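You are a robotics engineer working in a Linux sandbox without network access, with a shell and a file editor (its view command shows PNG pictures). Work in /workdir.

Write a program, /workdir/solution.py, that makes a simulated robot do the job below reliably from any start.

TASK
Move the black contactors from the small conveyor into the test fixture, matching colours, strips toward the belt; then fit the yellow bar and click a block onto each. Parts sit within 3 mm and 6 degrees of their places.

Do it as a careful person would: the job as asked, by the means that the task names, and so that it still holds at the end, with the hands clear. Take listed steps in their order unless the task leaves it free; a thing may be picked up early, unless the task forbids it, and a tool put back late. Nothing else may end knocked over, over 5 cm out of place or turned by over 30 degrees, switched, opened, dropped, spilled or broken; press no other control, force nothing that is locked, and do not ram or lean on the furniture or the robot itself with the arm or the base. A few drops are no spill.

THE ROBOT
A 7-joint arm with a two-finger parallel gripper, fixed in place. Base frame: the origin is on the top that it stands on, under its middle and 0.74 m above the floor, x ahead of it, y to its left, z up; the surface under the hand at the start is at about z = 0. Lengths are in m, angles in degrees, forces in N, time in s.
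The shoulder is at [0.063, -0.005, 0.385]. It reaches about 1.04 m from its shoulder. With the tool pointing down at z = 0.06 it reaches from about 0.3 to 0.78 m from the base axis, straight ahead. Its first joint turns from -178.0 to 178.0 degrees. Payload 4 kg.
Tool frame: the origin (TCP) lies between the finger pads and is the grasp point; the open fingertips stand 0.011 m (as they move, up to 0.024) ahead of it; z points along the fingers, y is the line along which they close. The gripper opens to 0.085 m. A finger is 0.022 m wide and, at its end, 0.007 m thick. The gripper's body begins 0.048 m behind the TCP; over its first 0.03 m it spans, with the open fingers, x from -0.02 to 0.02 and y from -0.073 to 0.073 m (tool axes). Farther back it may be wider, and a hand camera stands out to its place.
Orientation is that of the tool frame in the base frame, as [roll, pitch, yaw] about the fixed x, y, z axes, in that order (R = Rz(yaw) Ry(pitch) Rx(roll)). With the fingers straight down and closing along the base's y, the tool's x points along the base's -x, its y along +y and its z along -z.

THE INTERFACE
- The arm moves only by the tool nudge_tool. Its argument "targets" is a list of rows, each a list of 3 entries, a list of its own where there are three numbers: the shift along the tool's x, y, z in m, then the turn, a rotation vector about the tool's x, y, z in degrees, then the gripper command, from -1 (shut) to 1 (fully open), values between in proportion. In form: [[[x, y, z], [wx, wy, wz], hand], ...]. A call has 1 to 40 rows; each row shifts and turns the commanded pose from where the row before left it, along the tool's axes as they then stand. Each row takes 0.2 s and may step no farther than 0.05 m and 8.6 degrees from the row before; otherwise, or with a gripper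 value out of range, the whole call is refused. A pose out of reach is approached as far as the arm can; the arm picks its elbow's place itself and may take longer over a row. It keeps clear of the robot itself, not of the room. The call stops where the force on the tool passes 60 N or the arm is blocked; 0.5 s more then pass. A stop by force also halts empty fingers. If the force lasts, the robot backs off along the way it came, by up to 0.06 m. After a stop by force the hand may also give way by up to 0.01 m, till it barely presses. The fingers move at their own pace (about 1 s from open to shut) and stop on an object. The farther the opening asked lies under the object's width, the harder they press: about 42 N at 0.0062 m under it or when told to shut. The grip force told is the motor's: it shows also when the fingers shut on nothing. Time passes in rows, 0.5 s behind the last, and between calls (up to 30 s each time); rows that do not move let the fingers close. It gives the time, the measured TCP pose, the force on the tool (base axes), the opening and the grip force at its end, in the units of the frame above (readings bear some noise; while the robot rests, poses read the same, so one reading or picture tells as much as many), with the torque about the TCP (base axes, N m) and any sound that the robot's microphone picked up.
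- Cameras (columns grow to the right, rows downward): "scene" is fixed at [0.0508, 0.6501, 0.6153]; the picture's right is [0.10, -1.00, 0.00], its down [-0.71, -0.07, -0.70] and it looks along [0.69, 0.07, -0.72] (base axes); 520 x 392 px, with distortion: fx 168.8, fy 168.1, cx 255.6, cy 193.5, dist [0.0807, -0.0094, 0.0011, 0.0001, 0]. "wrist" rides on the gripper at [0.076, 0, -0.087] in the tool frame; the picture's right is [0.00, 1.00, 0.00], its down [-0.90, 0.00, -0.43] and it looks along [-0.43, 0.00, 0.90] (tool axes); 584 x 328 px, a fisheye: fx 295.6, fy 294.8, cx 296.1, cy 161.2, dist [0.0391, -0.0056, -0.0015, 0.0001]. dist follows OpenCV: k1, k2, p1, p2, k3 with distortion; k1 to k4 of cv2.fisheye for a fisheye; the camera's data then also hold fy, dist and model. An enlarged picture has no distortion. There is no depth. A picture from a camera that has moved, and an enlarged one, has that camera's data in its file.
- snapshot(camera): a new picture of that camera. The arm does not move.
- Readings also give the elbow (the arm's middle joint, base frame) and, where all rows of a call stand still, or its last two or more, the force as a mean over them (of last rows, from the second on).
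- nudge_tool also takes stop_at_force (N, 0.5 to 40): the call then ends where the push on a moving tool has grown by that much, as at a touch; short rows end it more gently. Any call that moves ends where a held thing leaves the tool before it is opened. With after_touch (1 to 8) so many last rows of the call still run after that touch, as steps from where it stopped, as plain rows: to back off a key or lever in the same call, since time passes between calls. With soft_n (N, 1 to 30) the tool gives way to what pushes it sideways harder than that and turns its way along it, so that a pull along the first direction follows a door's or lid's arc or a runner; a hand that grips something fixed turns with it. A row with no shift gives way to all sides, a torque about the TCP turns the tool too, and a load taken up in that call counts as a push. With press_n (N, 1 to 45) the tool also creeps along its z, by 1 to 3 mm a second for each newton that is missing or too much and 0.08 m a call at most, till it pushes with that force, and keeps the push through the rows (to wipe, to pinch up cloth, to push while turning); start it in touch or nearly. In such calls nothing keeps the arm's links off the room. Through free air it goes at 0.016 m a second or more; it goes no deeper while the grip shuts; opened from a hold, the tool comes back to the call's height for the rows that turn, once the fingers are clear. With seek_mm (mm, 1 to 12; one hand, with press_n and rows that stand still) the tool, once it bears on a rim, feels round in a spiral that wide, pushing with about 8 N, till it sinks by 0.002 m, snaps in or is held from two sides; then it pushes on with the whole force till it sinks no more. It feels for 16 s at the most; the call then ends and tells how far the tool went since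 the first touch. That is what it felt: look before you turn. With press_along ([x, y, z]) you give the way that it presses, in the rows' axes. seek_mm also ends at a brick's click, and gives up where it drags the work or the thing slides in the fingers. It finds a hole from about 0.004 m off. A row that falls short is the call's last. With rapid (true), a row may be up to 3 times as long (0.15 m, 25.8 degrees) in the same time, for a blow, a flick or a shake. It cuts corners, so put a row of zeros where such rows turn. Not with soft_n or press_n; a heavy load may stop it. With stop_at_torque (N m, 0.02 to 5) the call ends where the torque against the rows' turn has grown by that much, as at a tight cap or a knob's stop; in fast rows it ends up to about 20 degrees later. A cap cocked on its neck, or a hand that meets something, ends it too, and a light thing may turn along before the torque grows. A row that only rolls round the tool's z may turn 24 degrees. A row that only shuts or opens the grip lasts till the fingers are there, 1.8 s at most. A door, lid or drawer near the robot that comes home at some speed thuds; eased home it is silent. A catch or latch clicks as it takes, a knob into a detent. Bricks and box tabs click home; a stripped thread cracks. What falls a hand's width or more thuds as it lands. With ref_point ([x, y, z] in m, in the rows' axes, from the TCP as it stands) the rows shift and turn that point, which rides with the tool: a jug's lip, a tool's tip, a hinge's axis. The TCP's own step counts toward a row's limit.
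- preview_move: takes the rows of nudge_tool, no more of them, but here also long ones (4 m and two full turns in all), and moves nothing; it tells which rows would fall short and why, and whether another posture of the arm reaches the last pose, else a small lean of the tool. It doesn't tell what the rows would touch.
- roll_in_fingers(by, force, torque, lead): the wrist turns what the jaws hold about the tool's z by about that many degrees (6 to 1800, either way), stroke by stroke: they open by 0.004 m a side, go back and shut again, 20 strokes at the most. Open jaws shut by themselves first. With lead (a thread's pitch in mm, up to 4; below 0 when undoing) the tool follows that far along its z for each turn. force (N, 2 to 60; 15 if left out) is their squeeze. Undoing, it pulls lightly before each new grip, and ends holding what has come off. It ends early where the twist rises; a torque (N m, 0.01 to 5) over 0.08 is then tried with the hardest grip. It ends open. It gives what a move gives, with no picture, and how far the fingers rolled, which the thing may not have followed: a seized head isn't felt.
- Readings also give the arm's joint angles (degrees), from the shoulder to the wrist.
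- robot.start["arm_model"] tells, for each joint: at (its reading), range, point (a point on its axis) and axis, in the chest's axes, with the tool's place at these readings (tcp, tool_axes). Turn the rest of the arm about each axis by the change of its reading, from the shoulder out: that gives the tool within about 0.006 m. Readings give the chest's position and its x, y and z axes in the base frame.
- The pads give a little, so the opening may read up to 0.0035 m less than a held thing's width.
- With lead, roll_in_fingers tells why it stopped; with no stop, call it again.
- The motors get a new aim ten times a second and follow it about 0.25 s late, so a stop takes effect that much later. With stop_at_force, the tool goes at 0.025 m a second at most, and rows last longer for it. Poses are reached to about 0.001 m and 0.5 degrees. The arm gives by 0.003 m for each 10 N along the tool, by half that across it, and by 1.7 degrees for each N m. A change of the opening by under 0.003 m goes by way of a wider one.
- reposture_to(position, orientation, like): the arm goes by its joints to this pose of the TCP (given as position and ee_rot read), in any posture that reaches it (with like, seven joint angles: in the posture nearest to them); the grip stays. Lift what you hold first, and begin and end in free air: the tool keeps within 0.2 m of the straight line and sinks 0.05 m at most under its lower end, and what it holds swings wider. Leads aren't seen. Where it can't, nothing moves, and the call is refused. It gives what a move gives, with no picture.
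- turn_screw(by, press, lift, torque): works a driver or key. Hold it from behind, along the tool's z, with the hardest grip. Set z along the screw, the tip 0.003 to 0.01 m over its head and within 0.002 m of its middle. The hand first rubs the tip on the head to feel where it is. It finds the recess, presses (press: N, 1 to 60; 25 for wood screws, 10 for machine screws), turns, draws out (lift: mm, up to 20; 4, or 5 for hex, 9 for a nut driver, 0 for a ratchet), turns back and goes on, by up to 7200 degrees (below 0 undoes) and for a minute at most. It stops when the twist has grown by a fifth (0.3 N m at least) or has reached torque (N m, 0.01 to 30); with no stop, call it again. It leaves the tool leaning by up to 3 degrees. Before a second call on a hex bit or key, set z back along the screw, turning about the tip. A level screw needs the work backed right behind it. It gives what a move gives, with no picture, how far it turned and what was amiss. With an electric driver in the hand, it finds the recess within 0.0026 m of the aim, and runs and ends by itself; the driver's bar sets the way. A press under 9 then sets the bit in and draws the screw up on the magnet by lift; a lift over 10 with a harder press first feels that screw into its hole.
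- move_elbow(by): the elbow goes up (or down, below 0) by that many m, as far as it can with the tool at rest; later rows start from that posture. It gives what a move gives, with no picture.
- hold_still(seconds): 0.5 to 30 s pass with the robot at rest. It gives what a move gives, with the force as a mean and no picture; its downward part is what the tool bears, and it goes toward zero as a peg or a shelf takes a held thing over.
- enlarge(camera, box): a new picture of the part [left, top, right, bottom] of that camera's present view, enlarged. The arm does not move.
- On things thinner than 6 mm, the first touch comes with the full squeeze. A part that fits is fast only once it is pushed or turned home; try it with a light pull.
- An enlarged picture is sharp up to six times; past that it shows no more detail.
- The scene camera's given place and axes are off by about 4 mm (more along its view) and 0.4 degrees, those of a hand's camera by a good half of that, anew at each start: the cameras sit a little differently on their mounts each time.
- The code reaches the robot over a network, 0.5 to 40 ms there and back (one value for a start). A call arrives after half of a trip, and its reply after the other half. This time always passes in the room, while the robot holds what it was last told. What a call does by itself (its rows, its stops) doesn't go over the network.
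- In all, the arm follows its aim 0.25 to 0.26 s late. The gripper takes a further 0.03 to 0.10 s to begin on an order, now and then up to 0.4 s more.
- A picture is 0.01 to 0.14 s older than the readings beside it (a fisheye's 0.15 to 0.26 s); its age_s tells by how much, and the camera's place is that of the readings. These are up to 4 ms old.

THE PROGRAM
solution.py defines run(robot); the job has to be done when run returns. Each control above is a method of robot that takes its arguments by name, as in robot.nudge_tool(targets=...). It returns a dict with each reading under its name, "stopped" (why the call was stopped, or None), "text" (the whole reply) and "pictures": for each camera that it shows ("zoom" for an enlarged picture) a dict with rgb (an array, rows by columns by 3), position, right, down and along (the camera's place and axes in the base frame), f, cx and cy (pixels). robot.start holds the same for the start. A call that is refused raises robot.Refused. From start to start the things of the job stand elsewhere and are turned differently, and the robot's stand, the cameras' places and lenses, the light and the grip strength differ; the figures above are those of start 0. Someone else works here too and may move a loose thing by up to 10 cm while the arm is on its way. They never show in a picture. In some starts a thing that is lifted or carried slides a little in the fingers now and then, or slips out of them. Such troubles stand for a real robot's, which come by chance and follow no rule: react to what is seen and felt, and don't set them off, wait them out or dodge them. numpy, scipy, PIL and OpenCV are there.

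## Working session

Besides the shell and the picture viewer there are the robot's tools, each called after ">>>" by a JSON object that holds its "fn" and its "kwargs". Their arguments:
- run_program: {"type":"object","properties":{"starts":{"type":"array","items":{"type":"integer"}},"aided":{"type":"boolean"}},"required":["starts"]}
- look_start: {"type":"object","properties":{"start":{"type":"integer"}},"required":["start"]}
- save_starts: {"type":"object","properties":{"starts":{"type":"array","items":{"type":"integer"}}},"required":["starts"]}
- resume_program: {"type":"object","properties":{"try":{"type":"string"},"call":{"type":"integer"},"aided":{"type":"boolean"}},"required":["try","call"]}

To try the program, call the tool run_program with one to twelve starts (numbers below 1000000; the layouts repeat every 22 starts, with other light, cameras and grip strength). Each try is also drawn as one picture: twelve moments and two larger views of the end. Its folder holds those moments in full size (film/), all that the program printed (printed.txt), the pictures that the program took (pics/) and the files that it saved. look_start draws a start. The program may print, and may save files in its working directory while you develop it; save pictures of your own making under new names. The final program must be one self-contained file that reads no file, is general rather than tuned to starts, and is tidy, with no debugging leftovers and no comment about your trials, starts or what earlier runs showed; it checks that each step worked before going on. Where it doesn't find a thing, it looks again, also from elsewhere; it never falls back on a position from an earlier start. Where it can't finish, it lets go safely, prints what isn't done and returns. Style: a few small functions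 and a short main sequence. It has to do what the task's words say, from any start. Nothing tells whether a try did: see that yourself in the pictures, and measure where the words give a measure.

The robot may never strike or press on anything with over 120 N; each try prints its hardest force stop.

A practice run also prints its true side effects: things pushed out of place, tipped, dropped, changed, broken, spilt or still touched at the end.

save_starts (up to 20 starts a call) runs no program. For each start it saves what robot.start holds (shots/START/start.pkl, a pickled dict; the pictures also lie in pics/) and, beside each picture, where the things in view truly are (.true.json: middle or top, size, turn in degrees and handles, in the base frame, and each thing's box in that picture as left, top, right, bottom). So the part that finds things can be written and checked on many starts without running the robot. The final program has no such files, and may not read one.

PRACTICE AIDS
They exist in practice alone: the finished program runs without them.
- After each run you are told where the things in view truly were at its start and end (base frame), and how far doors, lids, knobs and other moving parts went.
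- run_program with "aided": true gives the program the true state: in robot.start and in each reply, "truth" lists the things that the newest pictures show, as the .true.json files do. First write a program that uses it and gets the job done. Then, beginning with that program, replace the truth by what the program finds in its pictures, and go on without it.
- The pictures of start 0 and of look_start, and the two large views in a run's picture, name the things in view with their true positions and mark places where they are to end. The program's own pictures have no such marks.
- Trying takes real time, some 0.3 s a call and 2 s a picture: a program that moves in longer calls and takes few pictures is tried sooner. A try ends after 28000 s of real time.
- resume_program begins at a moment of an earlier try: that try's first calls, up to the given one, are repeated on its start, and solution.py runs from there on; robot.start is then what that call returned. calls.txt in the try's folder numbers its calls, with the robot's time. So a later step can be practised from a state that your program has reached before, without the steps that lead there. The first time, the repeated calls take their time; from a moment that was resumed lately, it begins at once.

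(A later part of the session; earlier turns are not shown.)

```bash
cd /workdir && cat dev/t22.py; echo ------; cat dev/t24.py; echo ------; cat dev/t25.py; echo -----; cat dev/drops.py; echo ----; cat dev/D.py
```

```text
from drops import *
FACES = [turn(), turn(x=90), turn(x=-90), turn(y=90), turn(y=-90), turn(x=180)]
FREE=(10,10,10,10,10,10)
def resting(shape, face):
    corners = apply(face, shape.corners)
    return shift(*-corners.mean(0)[:2], -corners[:, 2].min()) @ face

def levels(place, radius, things):
    ground = grid(*(c + np.linspace(-radius, radius, 25) for c in place[:2]), [0])
    eye = np.r_[place[:2], 1e5]
    tops = 1e5 * (1 - np.minimum(cast(eye, ground, things)[0], 1))
    heights, counts = np.unique(20 * np.round(tops / 20), return_counts=True)
    return heights[(counts > 10) & (heights < 100)]

def climb(thing, views, others):
    for angle, step in ((14, 3), (7, 1.5)):
        angle *= min(1, 60 / thing.shape.radius)
        turns = [turn(*axis) for axis in angle * np.r_[np.eye(3), -np.eye(3), np.zeros((1,3))]]
        slides = step * grid(*[(-1, 0, 1)] * 3)
        for _ in range(6):
            before = thing.pose
            thing.pose = search_near(thing, views, others, shift(*thing.middle), turns, slides, 0.8 * step)[0][1]
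            if np.allclose(before, thing.pose): break
    return fit(thing, views, others, FREE)

def locate(kind, views, others, place, radius, heights, cell):
    shape=kind.shape; t=time.time()
    faces=[resting(shape,f) for f in FACES if np.ptp(apply(f,shape.corners)[:,2])<100]
    cands=[]
    step=min(20,400/shape.radius*1.0) if kind is BAR else 20
    for view, face, h in itertools.product(views, faces, heights(shape,faces) if callable(heights) else heights):
        att=[shift(z=h)@hd@face for hd in headings(step)]
        th=Thing(shape,search(shape,view,place,radius,att,cell,clear_of=others)[0])
        ray=th.middle-view.pose[:3,3]; ray/=norm(ray)
        cands.append(search_near(th,views,others,shift(*th.middle),[turn()],np.outer(np.arange(-16,17,2),ray),2.5)[0])
    t1=time.time()
    cands=[c for c in sorted(cands,key=lambda c:-c[0])]
    res=[]; tried=[]
    for sc,p in cands:
        if clearance(apply(p,shape.skin),others).min()<-12 or any(apart(p,q@turn(z=a),shape.corners)<10 for q in tried for a in kind.turns): continue
        tried.append(p); th=Thing(shape,p); q=climb(th,views,others); res.append((q,sc,th))
        if len(res)==6: break
    return sorted(res,key=lambda r:-r[0]),(t1-t,time.time()-t1)

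def setup(s):
    mount=inv(NOM)@s['cam']; far=[getview(s['run'],c,mount) for c in s['far']]; near=[getview(s['run'],c,mount) for c in s['near']]
    T={}
    for c in s['far']+s['near']:
        for x in pic(s['run'],c)[1]:
            if x['name'] in KINDS and x['centre']!=s['true']['centre']: T[tuple(x['centre'])]=x
    others=[Thing(STAND,np.eye(4)),Thing(FIXTURE,s['fx']),Thing(CONVEYOR,s['fx'])]
    for x in T.values():
        p=true_part(x); p.pose=shift(*(np.array(x['centre'])*1000-p.middle))@p.pose; others.append(p)
    return far,near,others
if __name__=='__main__':
  for i in map(int,sys.argv[1:]):
    s=S[i]; far,near,others=setup(s); true=np.array(s['true']['centre'])*1000
    if i==19: continue
    H=levels(s['where'],110,others)
    res,tt=locate(s['kind'],far,others,s['where'],110,H,2)
    print(i,s['kind'].name,'tilt',s['true']['tilt'],H,np.round(tt),' | '.join('%.2f(%.2f) d%.0f t%.0f'%(q,sc,norm(th.middle-true),tilt(th.pose)) for q,sc,th in res),flush=True)
    pickle.dump([(q,th.pose) for q,sc,th in res],open(f'/tmp/far{i}.pkl','wb'))
------
from drops import *
from t22 import setup, resting, FACES, FREE
import copy
SECTORS=8
def unexplained(view, things):
    mask, eye = np.ones(view.channels.shape[:2], np.float32), view.pose[:3, 3]
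    for thing in things:
        points, across = view.outline(thing, [o for o in things if o is not thing])[:2]
        along = np.cross(across, points - eye) / norm(points - eye, axis=1, keepdims=True)
        for a, b, d in zip(view.project(points - 4 * along), view.project(points + 4 * along), norm(points - eye, axis=1)):
            cv2.line(mask, a.astype(int), b.astype(int), FADE, int(WID * view.lens["f"] / d) + 1)
    return mask
FADE=float(os.environ.get('FADE',0.3)); WID=float(os.environ.get('WID',7))
def edge_maps(view, xs, ys, zs, others):
    mask=unexplained(view,others); v2=copy.copy(view); v2.channels=np.dstack([mask]*4)
    grids=[grid(xs, ys, [z]).reshape(len(xs), len(ys), 3) for z in zs]
    planes = [cv2.GaussianBlur(view.sample(g), (0, 0), 0.8) for g in grids]
    weight=np.array([v2.sample(g)[...,0]*view.contains(g) for g in grids])
    slopes = [3 * slope for slope in np.gradient(np.array(planes), axis=(1, 2))]
    @functools.lru_cache(None)
    def edge_map(channel, sector, sign):
        c, s = np.cos(sector * np.pi / SECTORS), np.sin(sector * np.pi / SECTORS)
        dx, dy = (slope[..., channel] for slope in slopes)
        across, along = np.clip(c * dx + s * dy, -1, 1), np.clip(c * dy - s * dx, -1, 1)
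        return (weight*(sign * across if sign else UNS * (np.abs(across) - np.abs(along)))).astype(np.float32)
    return edge_map
UNS=0.6
def search3(shape, views, centre, radius, rise, attitudes, cell, others=(), seen_with=(), count=1):
    """attitudes put the middle on the origin"""
    dz=2*cell; border=int(shape.radius/cell)+5; zb=int(shape.radius/dz)+1
    half=int(radius/cell); nz=int(rise/dz)+1
    xs,ys=(c+cell*np.arange(-half-border,half+border+1) for c in centre[:2]); zs=centre[2]+dz*np.arange(-zb,nz+zb)
    maps=[edge_maps(v,xs,ys,zs,others) for v in views]
    places=grid(zs[zb:-zb],xs[border:-border],ys[border:-border])[:,[1,2,0]]
    room=clearance(places,others).reshape(nz,2*half+1,-1)
    free=room>0.6*np.ptp(shape.corners,axis=0).min()/2
    matches=[]; mid=centre+[0,0,rise/2]
    for att in attitudes:
        score=np.zeros(free.shape,np.float32); n=20*len(views)
        for view,edge_map in zip(views,maps):
            eye=view.pose[:3,3]
            points,across,channels,signs=outline(Thing(shape,shift(*mid)@att),eye,seen_with)
            rays=eye-points; level=np.round((points[:,2]-mid[2])/dz)
            flat=points+rays*((mid[2]+level*dz-points[:,2])/rays[:,2])[:,None]
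            ij=np.clip(np.round((flat-mid)[:,:2]/cell).astype(int)+border,0,2*border)
            sector=np.round(np.arctan2(across[:,1],across[:,0])*SECTORS/np.pi).astype(int)
            signs=signs*np.where((sector//SECTORS)%2,-1,1)
            for (i,j),k,c,s,g in zip(ij,level.astype(int)+zb,channels,sector%SECTORS,signs):
                score+=edge_map(c,s,g)[k:k+nz,i:i+2*half+1,j:j+2*half+1]
            n+=np.sum(np.where(signs,1,UNS))
        score*=free/n
        matches.append((score.max(),shift(*places[score.argmax()])@att))
    return sorted(matches,key=lambda m:-m[0])

def sparse(shape,k):
    s=copy.copy(shape); s.__dict__['edges']=tuple(c[::k] for c in shape.edges); return s
def quality(thing,views,others):
    R=[measure(thing,v,others,1) for v in views]; P,A,O,St,E=(np.concatenate(c) for c in zip(*R)); w=np.where(E,1,.5)
    return np.sum(w*St*(np.abs(O)<0.8))/(w.sum()+30*len(views))
def climb(thing, views, others, stages):
    full=thing.shape; thing.shape=sparse(full,3)
    for angle, step in stages:
        angle *= min(1, 60 / thing.shape.radius)
        turns = [turn(*axis) for axis in angle * np.r_[np.eye(3), -np.eye(3), np.zeros((1,3))]]
        slides = step * grid(*[(-1, 0, 1)] * 3)
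        for _ in range(5):
            before = thing.pose
            thing.pose = search_near(thing, views, others, shift(*thing.middle), turns, slides, 0.8 * step)[0][1]
            if np.allclose(before, thing.pose): break
    thing.shape=full
    return fit(thing, views, others, FREE)
def attitudes(kind):
    faces=FACES if kind is BLOCK else FACES[:5] if kind is not BAR else [FACES[k] for k in (0,3,4)]
    tips=[turn()] if kind is BAR else [turn(*t) for t in ((0,0),(22,0),(-22,0),(0,22),(0,-22))]
    return [h@t@f@shift(*-kind.shape.middle) for f in faces for t in tips for h in headings(2 if kind is BAR else 20)]
def locate(kind,views,others,centre,radius,rise,cell,stages,K=6):
    t=time.time(); shape=kind.shape
    M=search3(sparse(shape,3),views,centre,radius,rise,attitudes(kind),cell,others); t1=time.time()
    res=[];tried=[]
    for rank,(sc,p) in enumerate(M):
        if clearance(apply(p,shape.skin),others).min()<-10 or any(apart(p,q@turn(z=a),shape.corners)<0.45*min(shape.radius,50) for q in tried for a in kind.turns): continue
        tried.append(p); th=Thing(shape,p); q=climb(th,views,others,stages); res.append((quality(th,views,others),q,sc,len(res),th))
        if len(res)==K: break
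    return sorted(res,key=lambda r:-r[0]),(t1-t,time.time()-t1)
if __name__=='__main__':
  mode=sys.argv[1]
  for i in map(int,sys.argv[2:]):
    s=S[i]; far,near,others=setup(s); true=np.array(s['true']['centre'])*1000; kind=s['kind']; cell=min(3,kind.shape.radius/13)
    if mode=='far': res,tt=locate(kind,far,others,s['where']*[1,1,0]+[0,0,10],80,100,cell,((10,2.5),(5,1.2)))
    else: res,tt=locate(kind,near,others,true+np.random.default_rng(i).uniform(-10,10,3)-[0,0,20],20,40,cell,((10,2.5),(5,1.2)))
    print(i,kind.name[:5],'tilt',s['true']['tilt'],np.round(tt),' | '.join('%.2f %.2f(%.2f#%d) d%.0f t%.0f'%(q,q0,sc,r,norm(th.middle-true),tilt(th.pose)) for q,q0,sc,r,th in res[:4]),flush=True)
    pickle.dump([(r[0],r[-1].pose) for r in res],open(f'/tmp/{mode}{i}.pkl','wb'))
------
from drops import *
from t22 import setup, resting, FACES, FREE
from t24 import sparse, attitudes, climb, quality
import copy, D
SECTORS=16
LO=float(os.environ.get('LO',.04)); HI=float(os.environ.get('HI',.12)); OPP=float(os.environ.get('OPP',.5)); MEAN=float(os.environ.get('MEAN',1)); SP=float(os.environ.get('SP',1))
def edge_maps(view, points, spread):
    pixels=view.project(points).astype(np.float32)
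    size=2*int(spread*view.lens['f']/norm(points.mean((0,1))-view.pose[:3,3]))+1
    smooth=cv2.GaussianBlur(view.channels,(0,0),0.8)
    dy,dx=np.gradient(smooth,axis=(0,1))
    strength=np.clip((np.hypot(dx,dy)-LO)/HI,0,1); angle=np.arctan2(dy,dx)
    kernel=cv2.getStructuringElement(cv2.MORPH_ELLIPSE,(size,size))
    found=np.array([cv2.blur(cv2.dilate(cv2.blur(strength*np.clip((np.cos(angle-2*np.pi*k/SECTORS)-0.88)/0.08,0,1).astype(np.float32),(2,2)),kernel),(size//2*2+1,)*2) for k in range(SECTORS)])
    mean=found.mean(0)
    @functools.lru_cache(None)
    def edge_map(channel, sector, signed):
        a,b=found[sector,...,channel],found[(sector+SECTORS//2)%SECTORS,...,channel]
        m=(np.maximum(a,OPP*b*(channel==0)) if signed else UNS*np.maximum(a,b))-MEAN*mean[...,channel]
        return cv2.remap(m,pixels,None,cv2.INTER_NEAREST)
    return edge_map
UNS=float(os.environ.get('UNS',.7))
def search3(shape, views, centre, radius, rise, attitudes, cell, others=(), seen_with=(), count=1):
    dz=2*cell; border=int(shape.radius/cell)+5; zb=int(shape.radius/dz)+1
    half=int(radius/cell); nz=int(rise/dz)+1
    xs,ys=(c+cell*np.arange(-half-border,half+border+1) for c in centre[:2]); zs=centre[2]+dz*np.arange(-zb,nz+zb)
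    vol=grid(zs,xs,ys)[:,[1,2,0]].reshape(-1,len(ys),3)
    maps=[edge_maps(v,vol,SP*cell) for v in views]
    places=grid(zs[zb:-zb],xs[border:-border],ys[border:-border])[:,[1,2,0]]
    room=clearance(places,others).reshape(nz,2*half+1,-1)
    free=room>0.6*np.ptp(shape.corners,axis=0).min()/2
    matches=[]; mid=centre+[0,0,rise/2]
    for att in attitudes:
        score=np.zeros(free.shape,np.float32); n=20*len(views)
        for view,edge_map in zip(views,maps):
            eye=view.pose[:3,3]
            points,across,channels,signs=outline(Thing(shape,shift(*mid)@att),eye,seen_with)
            rays=eye-points; level=np.round((points[:,2]-mid[2])/dz)
            flat=points+rays*((mid[2]+level*dz-points[:,2])/rays[:,2])[:,None]
            ij=np.clip(np.round((flat-mid)[:,:2]/cell).astype(int)+border,0,2*border)
            d=(view.project(points+across)-view.project(points))*np.where(signs,signs,1)[:,None]
            sector=np.round(np.arctan2(d[:,1],d[:,0])*SECTORS/2/np.pi).astype(int)%SECTORS
            for (i,j),k,c,s,g in zip(ij,level.astype(int)+zb,channels,sector,signs!=0):
                score+=edge_map(c,s,g).reshape(len(zs),len(xs),-1)[k:k+nz,i:i+2*half+1,j:j+2*half+1]
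            n+=np.sum(np.where(signs,1,UNS))
        score*=free/n
        matches.append((score.max(),shift(*places[score.argmax()])@att))
    return sorted(matches,key=lambda m:-m[0])
if __name__=='__main__':
  mode=sys.argv[1]; out=[]
  for i in map(int,sys.argv[2:]):
    s=S[i]; far,near,others=setup(s); true=np.array(s['true']['centre'])*1000; kind=s['kind']; cell=min(3,kind.shape.radius/13); t=time.time()
    if mode=='far': M=search3(sparse(kind.shape,3),far,s['where']*[1,1,0]+[0,0,10],80,100,attitudes(kind),cell,others)
    else: M=search3(sparse(kind.shape,3),near,true+np.random.default_rng(i).uniform(-10,10,3)-[0,0,20],20,40,attitudes(kind),cell,others)
    M=[(sc,Thing(kind.shape,p)) for sc,p in M[:60] if clearance(apply(p,kind.shape.skin),others).min()>-10]
    good=[k for k,(sc,th) in enumerate(M) if norm(th.middle-true)<7 and abs(tilt(th.pose)-s['true']['tilt'])<23]
    print(i,kind.name[:5],'tilt',s['true']['tilt'],'%.0fs'%(time.time()-t),'RANK',good[:1],' | '.join('%.2f d%.0f t%.0f'%(sc,norm(th.middle-true),tilt(th.pose)) for sc,th in M[:4]),flush=True)
-----
from D import *
import ast
def parse(s):
    a=[float(v) for v in s.replace('|','').split()]; return shift(*a[:3])@turn(*a[3:])
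def samples(run):
    out=[]; cur=None
    for l in open(f'/workdir/runs/{run}/log.txt'):
        m=re.match(r'c\d+ t\d+ fixture <(.*?)> <(.*?)>',l)
        if m: fx,cam=parse(m[1]),parse(m[2])
        m=re.match(r'c(\d+) t\d+ +(gripped|TROUBLE (?!there))',l)
        if m: cur=None
        m=re.match(r'c(\d+) t\d+ DATA (.*?) (220|90) (\(.*\))',l)
        if m:
            if cur is None: cur=dict(run=run,fx=fx,cam=cam,kind={k.name:k for k in (RED,BLUE,BLOCK,BAR)}[m[2]],far=[],near=[]); out.append(cur)
            where,true=ast.literal_eval(m[4]); cur['far' if m[3]=='220' else 'near'].append(int(m[1])); cur.setdefault('where',np.array(where))
            if true: cur['true']=true
    return out
S=samples('018_start2')+samples('018_start4')
if __name__=='__main__':
    ims=[]
    for i,s in enumerate(S):
        print(i,s['kind'].name,s['where'],s['true']['centre'],s['true']['tilt'],s['far'],s['near'])
        im=(255*(pic(s['run'],s['near'][0])[0]['rgb']/255)**.65).astype(np.uint8); im=cv2.resize(im,(240,int(240*im.shape[0]/im.shape[1])),interpolation=cv2.INTER_AREA)
        cv2.putText(im,str(i),(3,18),0,.6,(255,0,255),2); ims.append(im)
    sheet(ims,6)
----
import glob,pickle,json,time,sys,os
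from PIL import Image
for f in sorted(glob.glob('/workdir/dev/src/[a-y]_*.py')): exec(compile(open(f).read(),f,'exec'))
np.set_printoptions(precision=2,suppress=True,linewidth=160)
def L(f): return pickle.load(open(f,'rb'))
def tool(p):
    T=np.eye(4); T[:3,:3]=Rotation.from_euler('xyz',p['rot'],degrees=True).as_matrix(); T[:3,3]=np.array(p['tcp'])*1000; return T
def desc(T): return f"{np.round(T[:3,3],2)} yaw {bearing(T[:3,0]):.2f} tilt {np.degrees(np.arccos(np.clip(T[2,2],-1,1))):.1f}"
def overlay(view,things,others=(),sc=1,reach=1):
    im=(255*(view.lens['rgb']/255)**0.65).astype(np.uint8); im=cv2.resize(im,None,fx=sc,fy=sc,interpolation=cv2.INTER_CUBIC)
    for t in things:
        P,A,O,S,E=measure(t,view,others,reach)
        for uv,o,s,e in zip(view.project(P)*sc+(sc-1)/2,O,S,E):
            col=((0,255,0) if s>0.3 and abs(o)<0.8 else (255,0,0)) if e else (0,200,255)
            cv2.circle(im,tuple(np.round(uv*16).astype(int)),20,col,-1,cv2.LINE_AA,4)
    return im
def sheet(ims,cols,out='/workdir/dev/a.png',size=None):
    if size: ims=[cv2.resize(i,(size,int(size*i.shape[0]/i.shape[1])),interpolation=cv2.INTER_AREA) for i in ims]
    h=max(i.shape[0] for i in ims);w=max(i.shape[1] for i in ims); M=np.zeros((h*((len(ims)+cols-1)//cols),w*cols,3),np.uint8)
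    for k,i in enumerate(ims): M[k//cols*h:k//cols*h+i.shape[0],k%cols*w:k%cols*w+i.shape[1]]=i
    Image.fromarray(M).save(out)
def log(*a,**k): pass
def things(n):
    T={}
    for f in glob.glob(f'/workdir/shots/{n}/pics/*.true.json'):
        t=json.load(open(f))
        for x in (t if isinstance(t,list) else t.get('things',t)): T[(x['name'],tuple(x['centre']))]=x
    return list(T.values())
KINDS={'mini contactor':RED,'low volt contactor':BLUE,'clamping bar':BAR,'auxiliary block':BLOCK}
def true_part(x):
    c=np.array(x['centre'])*1000; return Part(KINDS[x['name']],shift(c[0],c[1],x['foot_top_z'][0]*1000)@turn(z=x['yaw']+90))
def true_cell(n):
    class R: start=L(f'/workdir/shots/{n}/start.pkl')
    cell=Cell(R); T=things(n); az=np.mean([bearing(x['centre']) for x in T if 'contactor' in x['name']]); h=round((az-50)/45)*45
    cell.set_fixture(turn(z=h)@shift(289.4,537.7)); cell.parts=[true_part(x) for x in T if x['name'] in KINDS]; return cell
def readings(run):
    out={}
    for l in open(f'/workdir/runs/{run}/joints.txt'):
        c=int(l.split()[0]); g=re.findall(r'\[([^\]]*)\]',l); f=lambda s:[float(v) for v in s.split(',')]
        out[c]=(tool({'tcp':f(g[0]),'rot':f(g[1])}),float(l.split(']')[3].split()[0])*1000)
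    return out
def pic(run,c):
    r=L(f'/workdir/runs/{run}/v{c:03d}.pkl'); return list(r['pictures'].values())[0],r.get('truth')
NOM=shift(76,0,-87)@turn(y=-25.43)@turn(z=90)
def getview(run,c,mount=np.eye(4)):
    R=readings(run); T,gap=R[max(k for k in R if k<c)]; return View(pic(run,c)[0],T@NOM@mount,Thing(hand(round(gap)),T))
import re
```

```bash
cd /workdir; ls runs; ls runs/019_start0 | head -30; cat dev/brief.sh; cat dev/ed.py; cat dev/e2.py
```

```text
002_start1
003_start0
004_start0
005_start0
006_start0
007_start0
008_start0
008_start3
009_start0
010_start0
011_start0
012_start0
013_start0
013_start2
014_start0
015_start0
015_start1
016_start0
017_start0
018_start2
018_start4
019_start0
019_start3
019_start5
019_start6
019_start7
019_start8
calls.txt
film
film.png
joints.txt
log.txt
o001.jpg
o002.jpg
o003.jpg
o004.jpg
o005.jpg
o006.jpg
o007.jpg
o008.jpg
o009.jpg
o010.jpg
o011.jpg
o012.jpg
o013.jpg
o014.jpg
o015.jpg
o016.jpg
o017.jpg
o018.jpg
o019.jpg
o020.jpg
o021.jpg
o022.jpg
o023.jpg
o024.jpg
o025.jpg
#!/bin/bash
# condensed log of a run
cut -c1-${W:-190} /workdir/runs/$1/log.txt | grep -v " part \|force on the tool changed" | sed 's/contactor//g;s/TRUE-EST/d/;s/  */ /g'
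def sub(f,old,new):
    s=open(f).read(); assert old in s,(f,old); open(f,'w').write(s.replace(old,new))
def between(f,a,b,new):
    s=open(f).read(); i=s.index(a); j=s.index(b,i) if b else len(s); open(f,'w').write(s[:i]+new+s[j:])
A,B,C,D,E,F,G,Z=[f'/workdir/dev/src/{n}.py' for n in 'a_geometry b_shapes c_vision d_arm e_cell f_survey g_skills z_dev'.split()]

def run(robot):
    cell = Cell(robot); arm = cell.arm
    find_fixture(cell)
    kinds = calibrate_on_fixture(cell)
    log('fixture', cell.fixture, cell.arm.camera)
    survey(cell)
    second = bearing(cell.fixture[:, 0]) < -20
    # x, y, z of the part's origin, yaw, tilt about x, tilt about y
    drops = {'c': [(146, -150, 85, 10, 0, 0), (0, 128, 45, 15, 0, 0), (130, -20, 95, 0, 44, 0), (64, -100, 85, 5, 0, 0), (-20, -40, 50, 0, 40, 0)],
             'bar': [(-140, 0, 25, 0, 0, 50)],
             'block': [(-200, -300, 25, 20, 50, 0), (-100, -330, 45, 0, 0, 50), (-58, -160, 30, 30, 0, 0), (10, 35, 50, 25, 0, 20), (0, -330, 70, 10, 45, 0)]}
    if second:
        drops = {'c': [(-60, -330, 45, 10, 46, 0), (4, 146, 40, 5, 0, 0), (118, -160, 110, 30, 0, 0), (-45, -50, 45, 5, 0, 0), (135, 40, 120, 0, 25, 0)],
                 'bar': [(-110, 0, 50, 3, 0, -35)],
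                 'block': [(-190, -300, 60, 20, 40, 0), (8, 146, 90, 10, 0, 0), (10, -140, 60, 30, 30, 0), (62, -230, 60, 25, 0, 45), (-10, 60, 70, 10, 0, 45)]}
    parts = sorted(cell.parts, key=lambda p: ({RED: 0, BLUE: 0, BAR: 2, BLOCK: 1}[p.kind], norm(p.middle)))
    for part in parts:
        key = 'c' if part.kind in (RED, BLUE) else part.kind.name
        x, y, z, yaw, tx, ty = drops[key].pop(0)
        target = cell.fixture @ shift(x, y, z) @ turn(z=yaw) @ turn(tx, ty)
        try:
            target = pick(cell, part, [target, target @ turn(z=180)])
            cell.travel(target @ inv(cell.in_hand))
            where = apply(target, part.shape.middle)
        except Trouble as t:
            log('TROUBLE', t); where = part.middle if not cell.held else (arm.pose @ shift(z=10))[:3, 3]
        arm.holds, cell.held = None, None
        arm.grip(arm.gap + 20); arm.move(arm.pose @ shift(z=-60)); arm.opening = OPEN
        part.pose = shift(5000)
        for distance, half in ((220, 130), (90, 55)):
            for facing in (-90, -210, 30):
                try:
                    view = cell.view(where * [1, 1, 0] + [0, 0, min(where[2], 60 if distance > 100 else 200)], distance, bearing(cell.fixture[:, 0]) + facing,
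                                     where + np.array(list(itertools.product((-half, half), (-half, half), [0]))))
                except Trouble as t:
                    log('TROUBLE', t); continue
                name = {RED: 'mini', BLUE: 'low', BAR: 'clamp', BLOCK: 'aux'}[part.kind]
                true = min((t for t in _TRUTH if name in t['name']), key=lambda t: norm(np.array(t['centre'][:2]) * 1000 - where[:2]), default=None)
                log('DATA', part.kind.name, distance, repr((where.round(1).tolist(), true)))
            if true: where = np.array(true['centre']) * 1000
        part.pose = shift(*(where - part.shape.middle))
```

```bash
cd /workdir && W=170 dev/brief.sh 019_start5 | sed -n 1,200p | cut -c1-170 | grep -v "window" | head -90; cat dev/t11.py
```

```text
c3 t17 fixture 0.77 <292.7 536.2 -0.0 | -0.0 -0.0 0.2> 
c13 t35 fixture <290.2 538.3 -0.0 | 0.0 0.0 0.1> <79.4 -0.8 -88.3 | -20.2 -19.8 88.4> ['blue ', 'red ', 'red ', 'blue ', 'red contacto
c16 t46 refine red 0.76 <420.7 423.2 60.0 | -0.0 0.0 1.9> [o001] d [ 0.3 -0.2 0.5] dyaw 0.1 tilt 0/0.0
c17 t49 refine blue 0.78 <421.0 336.4 60.0 | 0.0 0.0 8.1> [o002] d [-0. 0.6 0.5] dyaw -0.1 tilt 0/0.0
c18 t53 refine red 0.39 <464.5 424.5 60.0 | -0.0 -0.0 -178.4> [o003] d [-43.5 -1.5 0.5] dyaw 0.4 tilt 0/0.0
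c19 t57 refine blue 0.50 <464.3 342.3 60.0 | -0.0 0.0 -172.1> [o004] d [-43.3 -5.3 0.5] dyaw 0.1 tilt 0/0.0
c22 t69 refine red 0.84 <416.0 570.3 60.0 | -0.0 0.0 0.2> [o005] d [ 0. -0.3 0.5] dyaw -0.2 tilt 0/0.0
c23 t73 refine blue 0.77 <420.0 505.0 60.0 | -0.0 0.0 -178.5> [o006] d [0. 0. 0.5] dyaw -0.5 tilt 0/0.0
c26 t85 refine red 0.79 <416.7 700.8 60.0 | 0.0 -0.0 -177.4> [o007] d [0.3 0.2 0.5] dyaw 0.4 tilt 0/0.0
c29 t102 refine bar 0.84 <149.5 534.7 0.0 | -0.0 -0.0 4.8> [o008] d [-0.5 2.3 0.6] dyaw 0.2 tilt 0/0.0
c32 t111 refine block 0.61 <184.9 285.1 0.0 | 0.0 0.0 15.4> [o009] d [ 0.1 -0.1 -0.3] dyaw 0.6 tilt 0/0.0
c33 t115 refine block 0.35 <219.4 240.2 -0.0 | 0.0 0.0 -27.0> [o010] d [ -8.4 -16.2 -0.2] dyaw 0.0 tilt 0/0.0
c36 t126 refine block 0.76 <211.2 225.0 0.0 | 0.0 0.0 -26.8> [o011] d [-0.2 -1. -0.3] dyaw -0.2 tilt 0/0.0
c39 t135 refine block 0.84 <363.9 261.9 0.0 | 0.0 0.0 1.9> [o012] d [ 0.1 0.1 -0.3] dyaw 0.1 tilt 0/0.0
c40 t140 refine block 0.79 <291.0 276.0 0.0 | 0.0 -0.0 51.5> [o013] d [ 0. -0. -0.3] dyaw -0.5 tilt 0/0.0
c47 t158 refine block 0.72 <445.8 196.3 0.0 | 0.0 -0.0 10.1> [o014] d [ 0.2 -0.3 -0.3] dyaw -0.1 tilt 0/0.0
c47 t158 plan blue 0.40 58 0.00 55.13 20.82 
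c49 t163 refine blue 0.74 <420.8 336.3 60.0 | -0.0 -0.0 8.0> [o015] d [0.2 0.7 0.5] dyaw -0.0 tilt 0/0.0
c52 t166 gripped 57.60 <1.3 0.1 -0.9 | -0.2 -0.2 0.0> 
c55 t176 in hand blue 0.76 <-0.3 -0.4 -0.2 | -0.0 0.0 -0.0> [o016] d [0.2 1.1 1. ] dyaw 0.5 tilt 1/0.4
c56 t178 hover <-0.8 -0.0 16.3 | 0.0 -0.0 -0.2> 
c61 t186 refine blue 0.82 <289.8 608.1 10.0 | 0.0 0.0 0.0> [o017] d [ 0.1 -0.1 0.5] dyaw -0.0 tilt 0/0.0
c61 t186 placed <-0.2 -0.2 -0.0 | -0.0 0.0 -0.1> 
c61 t186 plan red 11.50 58 5.00 44.29 19.57 
c63 t191 refine red 0.85 <420.4 423.2 60.0 | -0.0 -0.0 1.7> [o018] d [ 0.6 -0.2 0.5] dyaw 0.3 tilt 0/0.0
c66 t193 gripped 57.60 <1.1 1.2 2.5 | 0.2 0.1 -0.1> 
c68 t196 ! nudge_tool stopped in row 8: the held thing left the tool; the commanded pose is None [0.3834, 0.5251, 0.1701] 0.05 [-2.4, 1.9, 0.1] 
c73 t201 DATA red 220 ([383.3, 525.9, 60.0], {'name': 'mini ', 'centre': [0.42, 0.432, 0.095], 'size': [0.045, 0.058, 0.062], 'yaw': -100.0, 'tilt': 9,
c75 t204 DATA red 220 ([383.3, 525.9, 60.0], {'name': 'mini ', 'centre': [0.42, 0.432, 0.095], 'size': [0.045, 0.058, 0.062], 'yaw': -100.0, 'tilt': 9,
c77 t210 DATA red 220 ([383.3, 525.9, 60.0], {'name': 'mini ', 'centre': [0.42, 0.432, 0.095], 'size': [0.045, 0.058, 0.062], 'yaw': -100.0, 'tilt': 9,
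c79 t214 DATA red 90 ([420.0, 432.0, 95.0], {'name': 'mini ', 'centre': [0.42, 0.432, 0.095], 'size': [0.045, 0.058, 0.062], 'yaw': -100.0, 'tilt': 9, 
c81 t218 DATA red 90 ([420.0, 432.0, 95.0], {'name': 'mini ', 'centre': [0.42, 0.432, 0.095], 'size': [0.045, 0.058, 0.062], 'yaw': -100.0, 'tilt': 9, 
c83 t224 DATA red 90 ([420.0, 432.0, 95.0], {'name': 'mini ', 'centre': [0.42, 0.432, 0.095], 'size': [0.045, 0.058, 0.062], 'yaw': -100.0, 'tilt': 9, 
c83 t224 plan blue 15.39 58 0.00 -143.06 30.15 
c86 t232 refine blue 0.83 <420.1 505.2 60.0 | 0.0 0.0 -179.1> [o019] d [-0.1 -0.2 0.5] dyaw 0.1 tilt 0/0.0
c89 t235 gripped 57.60 <-1.4 0.1 0.5 | -0.2 0.2 0.3> 
c92 t245 in hand blue 0.74 <-0.7 -0.4 -0.0 | -0.0 -0.6 -0.0> [o020] d [0.1 0.6 0.6] dyaw -0.2 tilt 0/0.5
c93 t247 hover <0.8 -1.1 16.7 | -0.0 -0.3 -0.4> 
c98 t254 refine blue 0.76 <290.1 398.2 10.0 | 0.0 0.0 -0.0> [o021] d [-0.1 0.8 0.5] dyaw 0.0 tilt 0/0.0
c98 t254 placed <-0.3 -0.0 -0.0 | -0.0 0.0 -0.1> 
c98 t254 plan red 0.01 58 0.00 32.13 23.25 
c100 t260 refine red 0.81 <415.4 570.4 60.0 | -0.0 0.0 -0.2> [o022] d [ 0.6 -0.4 0.5] dyaw 0.2 tilt 0/0.0
c103 t262 gripped 57.40 <1.0 0.2 0.5 | -0.1 0.2 0.1> 
c106 t270 in hand red 0.73 <-0.5 -0.3 -0.4 | -0.0 -0.7 0.0> [o023] d [-0.1 0.5 0.6] dyaw 0.2 tilt 0/0.9
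c107 t272 hover <-0.8 0.3 17.5 | 0.1 -0.2 0.2> 
c110 t276 ! nudge_tool stopped in row 3: it sank and bears again, or is held from two sides; None [0.2894, 0.5393, 0.049] 0.06 [-0.3, -0.5, 0.8] 
c110 t276 down <-1.0 -0.6 0.3 | -0.4 -0.1 0.3> [-0.3, -0.5, 0.8] 57.40 stopped in row 3: it sank and bears again, or is h 
c113 t281 refine red 0.84 <289.3 538.0 10.0 | -0.0 0.0 0.5> [o024] d [-0.3 -0. 0.5] dyaw 0.5 tilt 0/0.0
c113 t281 placed <-0.9 -0.2 -0.0 | -0.0 -0.0 0.4> 
c113 t281 plan red 76.46 58 20.00 -146.02 21.85 
c115 t287 refine red 0.80 <416.9 701.2 60.0 | -0.0 -0.0 -177.5> [o025] d [ 0.1 -0.2 0.5] dyaw 0.5 tilt 0/0.0
c118 t290 gripped 57.40 <-2.0 -0.3 0.5 | 0.1 -0.0 -0.1> 
c121 t301 in hand red 0.82 <-0.8 -0.4 0.0 | -0.1 0.1 0.1> [o026] d [0.8 0.7 0.1] dyaw 0.4 tilt 0/0.1
c122 t303 hover <0.3 0.6 16.4 | 0.1 -0.1 0.0> 
c125 t308 ! nudge_tool stopped in row 3: it sank and bears again, or is held from two sides; None [0.2896, 0.4682, 0.0493] 0.06 [0.6, -0.2, 1.4] 
c125 t308 down <-1.1 -1.1 0.2 | 0.4 -0.0 0.4> [0.6, -0.2, 1.4] 57.40 stopped in row 3: it sank and bears again, or is h 
c128 t311 refine red 0.77 <289.2 467.7 10.0 | 0.0 0.0 0.4> [o027] d [0.8 0.3 0.5] dyaw 0.6 tilt 0/0.0
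c128 t311 placed <-1.1 -0.5 0.0 | -0.0 -0.0 0.4> 
c128 t312 plan bar 56.06 12 0.00 14.31 21.23 
c130 t317 refine bar 0.80 <148.9 532.2 0.0 | -0.0 -0.0 4.7> [o028] d [0.1 4.8 0.6] dyaw 0.3 tilt 0/0.0
c133 t320 gripped 11.10 <-1.9 -1.3 0.5 | 0.2 0.2 0.0> 
c136 t326 in hand bar 0.76 <5.1 -0.3 -1.1 | 0.0 1.2 -0.2> [o029] d [ 0.6 -0.9 0. ] dyaw -0.5 tilt 1/0.8
c141 t332 hover <-0.1 0.2 30.1 | 0.1 -0.4 -0.1> 
c146 t340 refine bar 0.74 <267.4 538.5 55.0 | -0.0 -0.0 0.2> [o030] d [ 0.6 -1.5 -0.4] dyaw -0.2 tilt 0/0.0
c146 t340 placed <-0.6 0.3 -0.0 | -0.0 -0.0 0.1> 
c146 t343 plan block 59.99 36 5.00 -42.70 -72.50 
c148 t349 refine block 0.75 <363.3 262.2 0.0 | 0.0 0.0 1.7> [o031] d [ 0.7 -0.2 -0.3] dyaw 0.3 tilt 0/0.0
c151 t353 gripped 36.10 <0.3 -0.9 -1.4 | 0.1 0.0 0.2> 
c154 t360 in hand block 0.90 <0.6 -0.3 0.7 | 0.0 -3.6 -0.0> [o032] d [ 0.4 -0.4 0.1] dyaw -0.0 tilt 4/3.5
c155 t362 hover <0.3 0.7 10.2 | -0.2 0.1 -0.1> 
c160 t368 refine block 0.92 <289.8 608.2 67.0 | 0.0 0.0 -0.0> [o033] d [ 0.2 -0.2 -0.3] dyaw 0.0 tilt 0/0.0
c160 t368 placed <-0.3 -0.0 0.0 | -0.0 0.0 -0.1> 
c160 t368 plan block 22.76 36 5.00 -77.08 117.01 
c162 t372 refine block 0.79 <210.9 224.7 0.0 | 0.0 0.0 -26.9> [o034] d [ 0.1 -0.7 -0.3] dyaw -0.1 tilt 0/0.0
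c165 t375 gripped 36.10 <-1.5 -0.3 -1.6 | -0.2 -0.1 0.2> 
c168 t384 in hand block 0.88 <-0.6 -0.4 0.8 | 0.0 1.3 -0.1> [o035] d [-0.6 0.3 0.3] dyaw -0.1 tilt 0/0.8
c169 t386 hover <0.2 -0.5 10.8 | 0.0 -0.3 0.3> 
c174 t392 refine block 0.88 <289.7 397.7 67.0 | -0.0 0.0 -179.4> [o036] d [ 0.3 0.3 -0.2] dyaw -0.6 tilt 0/0.0
c174 t392 placed <0.7 0.5 -0.0 | 0.0 0.0 0.5> 
c174 t392 plan block 0.01 36 0.00 -50.98 -63.71 
c176 t397 refine block 0.77 <184.8 285.2 0.0 | 0.0 -0.0 16.0> [o037] d [ 0.2 -0.2 -0.3] dyaw -0.0 tilt 0/0.0
c179 t399 gripped 36.00 <2.0 -1.1 1.0 | -0.3 -0.2 0.1> 
c182 t405 in hand block 0.85 <-0.7 -0.2 0.7 | 0.0 2.0 -0.0> [o038] d [ 0.4 -0.3 0.8] dyaw -0.1 tilt 1/2.2
c183 t407 hover <-0.2 -0.6 9.7 | 0.0 -0.0 0.0> 
c188 t413 refine block 0.80 <290.1 467.8 67.0 | -0.0 0.0 -0.3> [o039] d [-0.1 0.2 -0.2] dyaw 0.3 tilt 0/0.0
c188 t413 placed <-0.2 -0.5 0.0 | -0.0 -0.0 -0.4> 
c188 t413 plan block 4.62 36 0.00 -16.89 -66.74 
c190 t417 refine block 0.79 <446.0 196.3 0.0 | 0.0 -0.0 10.5> [o040] d [ 0. -0.3 -0.3] dyaw -0.5 tilt 0/0.0
c193 t420 gripped 36.20 <-1.8 -1.1 -0.4 | -0.0 -0.0 -0.2> 
c196 t427 in hand block 0.86 <-0.8 -0.3 0.8 | 0.0 1.5 -0.0> [o041] d [ 0.1 -0.7 0.8] dyaw -0.1 tilt 0/1.8
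from D import *
for n in range(20):
    cell=true_cell(n); out=[]; t=time.time()
    pockets=dict(zip(POCKETS,(BLUE,RED,RED,BLUE,RED)))
    def do(part,seats):
        P=plan(cell,part,seats); cost,w,g,seat=P.cost,f'{P.width}+{P.opening-P.width}',P.grasp,P.seat
        if cost==np.inf: out.append(f'{part.kind.name[:3]}:FAIL{(inv(cell.fixture)@part.pose)[:2,3].round()}'); seat=seats[0]
        elif cost>75: out.append(f'{part.kind.name[:3]}:{cost:.0f}/{w}/{tilt(part.pose@g@DOWN):.0f}')
        part.pose=seat; return seat
    for part in sorted((p for p in cell.parts if p.kind in (RED,BLUE)),key=lambda p:norm(p.middle)):
        y=max(y for y in pockets if pockets[y] is part.kind); del pockets[y]; do(part,[cell.fixture@shift(0,y,FLOOR)])
    do(next(p for p in cell.parts if p.kind is BAR),[cell.fixture@BAR_SEAT])
    seats=[cell.fixture@shift(0,y,FLOOR)@BLOCK_SEAT for y in POCKETS]
    blocks=[p for p in cell.parts if p.kind is BLOCK]
    for part in sorted(blocks,key=lambda b:-np.nan_to_num(plan(cell,b,seats).cost,posinf=-1)):
        seat=do(part,seats); seats=[o for o in seats if norm(o[:3,3]-seat[:3,3])>1]
    print(n,[(apply(inv(cell.fixture),np.array(x['centre'])*1000).round()[:2],round(wrap(x['yaw']+90-bearing(cell.fixture[:,0]))),x['size'][1]) for x in things(n) if x['name']=='leaflet'][:1],' '.join(out),round(time.time()-t))
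```

```bash
cd /workdir && grep -l "held thing left" runs/*/log.txt runs/*/printed.txt runs/*/calls.txt 2>/dev/null; for r in runs/0*; do [ -f $r/log.txt ] && grep -B3 -A3 "held thing left" $r/log.txt | cut -c1-260 | sed "s|^|$r |"; done; sed -n 64,72p runs/019_start5/calls.txt | cut -c1-250; grep -h "down" runs/019_start*/log.txt | grep -i snap | cut -c1-100 | head -30
```

```text
runs/015_start0/log.txt
runs/015_start1/log.txt
runs/019_start5/log.txt
runs/015_start0 c112 t300   plan red contactor 76.02 58 20.00 -152.54 21.76 
runs/015_start0 c114 t305    refine red contactor 0.81 <418.5 705.0 60.0 | 0.0 -0.0 176.6>  [o031] TRUE-EST [0.5 0.  0.5] dyaw 0.4 tilt 0/0.0
runs/015_start0 c117 t308   gripped 57.60 <0.3 0.3 -0.1 | -0.1 -0.2 0.0> 
runs/015_start0 c118 t309     ! nudge_tool stopped in row 10: the held thing left the tool; the commanded pose is None [0.4173, 0.6824, 0.1554] 0.00 [-0.2, -0.3, -0.2] 
runs/015_start0 c118 t309 TROUBLE a part slipped out of the fingers <417.3 682.4 155.4 | -112.7 119.6 19.9> 
runs/015_start0 c123 t315    lost [('mini', [0.438, 0.706, 0.097], 81.0, 12)]  [o032] TRUE-EST [19.5  1.   6.5] dyaw -5.6 tilt 12/0.0
runs/015_start0 c125 t317    lost [('mini', [0.438, 0.706, 0.097], 81.0, 12)]  [o033] TRUE-EST [19.5  1.   6.5] dyaw -5.6 tilt 12/0.0
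runs/015_start1 c104 t246   plan red contactor 39.83 58 10.00 -150.00 27.33 
runs/015_start1 c106 t252    refine red contactor 0.86 <772.9 176.6 60.0 | -0.0 0.0 131.7>  [o028] TRUE-EST [ 0.1 -0.6  0.5] dyaw 0.3 tilt 0/0.0
runs/015_start1 c109 t254   gripped 57.60 <-0.8 -0.5 -0.2 | 0.0 0.3 0.2> 
runs/015_start1 c110 t255     ! nudge_tool stopped in row 10: the held thing left the tool; the commanded pose is None [0.7666, 0.1683, 0.1596] 0.00 [1.4, 1.0, 0.0] 
runs/015_start1 c110 t255 TROUBLE a part slipped out of the fingers <766.6 168.3 159.6 | -60.4 159.5 5.0> 
runs/015_start1 c115 t262    lost [('mini', [0.773, 0.181, 0.091], 42.0, 0)]  [o029] TRUE-EST [0.1 4.4 0.5] dyaw 0.3 tilt 0/0.0
runs/015_start1 c117 t264    lost [('mini', [0.773, 0.181, 0.091], 42.0, 0)]  [o030] TRUE-EST [0.1 4.4 0.5] dyaw 0.3 tilt 0/0.0
runs/015_start1 --
runs/015_start1 c187 t374   plan block 6.76 36 0.00 -66.82 -63.38 
runs/015_start1 c189 t378    refine block 0.84 <353.2 113.4 -0.0 | 0.0 -0.0 -45.6>  [o046] TRUE-EST [-0.2  0.6 -0.5] dyaw -0.4 tilt 0/0.0
runs/015_start1 c192 t381   gripped 35.90 <-1.5 -1.1 -0.0 | -0.0 -0.0 -0.1> 
runs/015_start1 c193 t382     ! nudge_tool stopped in row 10: the held thing left the tool; the commanded pose is None [0.353, 0.1148, 0.0908] 0.00 [0.7, -0.5, -0.4] 
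runs/015_start1 c193 t382 TROUBLE a part slipped out of the fingers <353.0 114.8 90.8 | 166.0 -69.6 -0.0> 
runs/015_start1 c198 t388    lost [('auxi', [0.353, 0.114, 0.012], -134.0, 0)]  [o047] TRUE-EST [-0.2  0.6 -0.5] dyaw 1.6 tilt 0/0.0
runs/015_start1 c200 t393    lost [('auxi', [0.353, 0.114, 0.012], -134.0, 0)]  [o048] TRUE-EST [-0.2  0.6 -0.5] dyaw 1.6 tilt 0/0.0
runs/019_start5 c61 t186   plan red contactor 11.50 58 5.00 44.29 19.57 
runs/019_start5 c63 t191    refine red contactor 0.85 <420.4 423.2 60.0 | -0.0 -0.0 1.7>  [o018] TRUE-EST [ 0.6 -0.2  0.5] dyaw 0.3 tilt 0/0.0
runs/019_start5 c66 t193   gripped 57.60 <1.1 1.2 2.5 | 0.2 0.1 -0.1> 
runs/019_start5 c68 t196     ! nudge_tool stopped in row 8: the held thing left the tool; the commanded pose is  None [0.3834, 0.5251, 0.1701] 0.05 [-2.4, 1.9, 0.1] 
runs/019_start5 c68 t196 TROUBLE a part slipped out of the fingers <383.4 525.1 170.1 | -123.0 -126.3 -4.7> 
runs/019_start5 c73 t201 DATA red contactor 220 ([383.3, 525.9, 60.0], {'name': 'mini contactor', 'centre': [0.42, 0.432, 0.095], 'size': [0.045, 0.058, 0.062], 'yaw': -100.0, 'tilt': 9, 'foot_top_z': [0.06, 0.13]}) 
runs/019_start5 c75 t204 DATA red contactor 220 ([383.3, 525.9, 60.0], {'name': 'mini contactor', 'centre': [0.42, 0.432, 0.095], 'size': [0.045, 0.058, 0.062], 'yaw': -100.0, 'tilt': 9, 'foot_top_z': [0.06, 0.13]}) 
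64 149.5 s nudge_tool
65 152.2 s nudge_tool
66 153.5 s nudge_tool
67 156.0 s nudge_tool
68 158.1 s nudge_tool
69 159.5 s nudge_tool
70 161.4 s nudge_tool
71 162.9 s nudge_tool
72 165.9 s nudge_tool
c148 t357   down <-0.0 0.8 1.3 | -0.4 0.1 -0.1> [-0.6, -0.1, 1.5] snap 28.10 stopped in row 9: the f
c162 t378   down <0.2 -0.1 -0.2 | 0.1 -0.4 -0.3> [0.9, -0.5, 0.1] snap 35.90 stopped in row 8: the f
c176 t397   down <0.5 0.5 -0.1 | -0.1 -0.4 -0.4> [-1.7, -0.5, 1.3] snap 36.00 stopped in row 9: the 
c190 t416   down <0.6 -0.2 -0.1 | 0.2 -0.3 0.1> [-0.3, 0.9, 0.1] snap 36.00 stopped in row 9: the fo
c204 t437   down <-0.5 0.6 0.8 | -0.1 -0.0 -0.4> [0.4, -0.5, 0.7] snap 28.20 stopped in row 10: the 
c186 t430   down <-0.6 0.6 0.6 | 0.8 0.3 0.1> [-0.6, -0.5, 0.6] snap 28.20 stopped in row 3: it sank
c200 t451   down <0.8 0.3 0.6 | 0.1 -0.2 0.3> [-0.8, -0.3, 1.8] snap 27.90 stopped in row 10: the fo
c214 t470   down <-0.2 0.2 0.6 | -0.3 -0.0 0.4> [0.2, -1.1, 0.5] snap 28.10 stopped in row 9: the fo
c228 t490   down <-0.2 0.6 -0.6 | -0.1 -0.6 -0.2> [1.0, 0.0, 0.5] snap 36.10 stopped in row 9: the f
c157 t364   down <-0.3 0.3 -0.2 | -0.0 -0.2 -0.1> [-0.1, -0.1, 0.2] snap 36.10 stopped in row 10: th
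c171 t388   down <0.2 0.8 -0.6 | 0.0 -0.4 0.3> [-0.8, 0.7, 1.1] snap 36.10 stopped in row 9: the for
c185 t409   down <-0.4 -0.5 -0.3 | -0.1 -0.3 -0.0> [0.8, -0.4, 1.1] snap 36.00 stopped in row 9: the
c200 t434   down <-0.7 0.2 -1.0 | -0.2 -0.9 -0.4> [-1.5, -0.1, 1.0] snap 36.20 stopped in row 3: it 
c183 t449   down <0.3 -0.1 -0.1 | -0.1 -0.0 0.2> [-0.4, -1.4, 1.2] snap 28.20 stopped in row 10: the
c197 t469   down <-0.4 0.2 0.1 | -0.6 0.2 0.2> [-0.8, -1.5, 0.0] snap 28.10 stopped in row 8: the fo
c212 t492   down <-0.7 -0.8 -0.7 | -0.1 -1.5 -0.3> [-0.4, -0.8, 1.0] snap 36.20 stopped in row 3: it
c226 t512   down <-0.6 0.5 -0.2 | -0.2 -0.0 -0.1> [-0.3, -1.6, 0.0] snap 36.00 stopped in row 9: the
c179 t433   down <0.8 0.1 0.8 | -0.1 -0.3 0.1> [-0.4, -0.5, 0.4] snap 35.90 stopped in row 8: the fo
c216 t486   down <0.5 -0.7 -0.3 | -0.2 -0.6 -0.4> [-0.5, -0.5, 0.8] snap 35.90 stopped in row 8: the
c230 t506   down <0.9 -0.2 0.2 | -0.1 -0.5 -0.3> [-1.2, 0.5, 2.1] snap 36.00 stopped in row 8: the f
c244 t528   down <-0.2 0.3 -0.4 | -0.0 -0.5 0.1> [0.5, -0.3, 1.1] snap 35.80 stopped in row 9: the f
```

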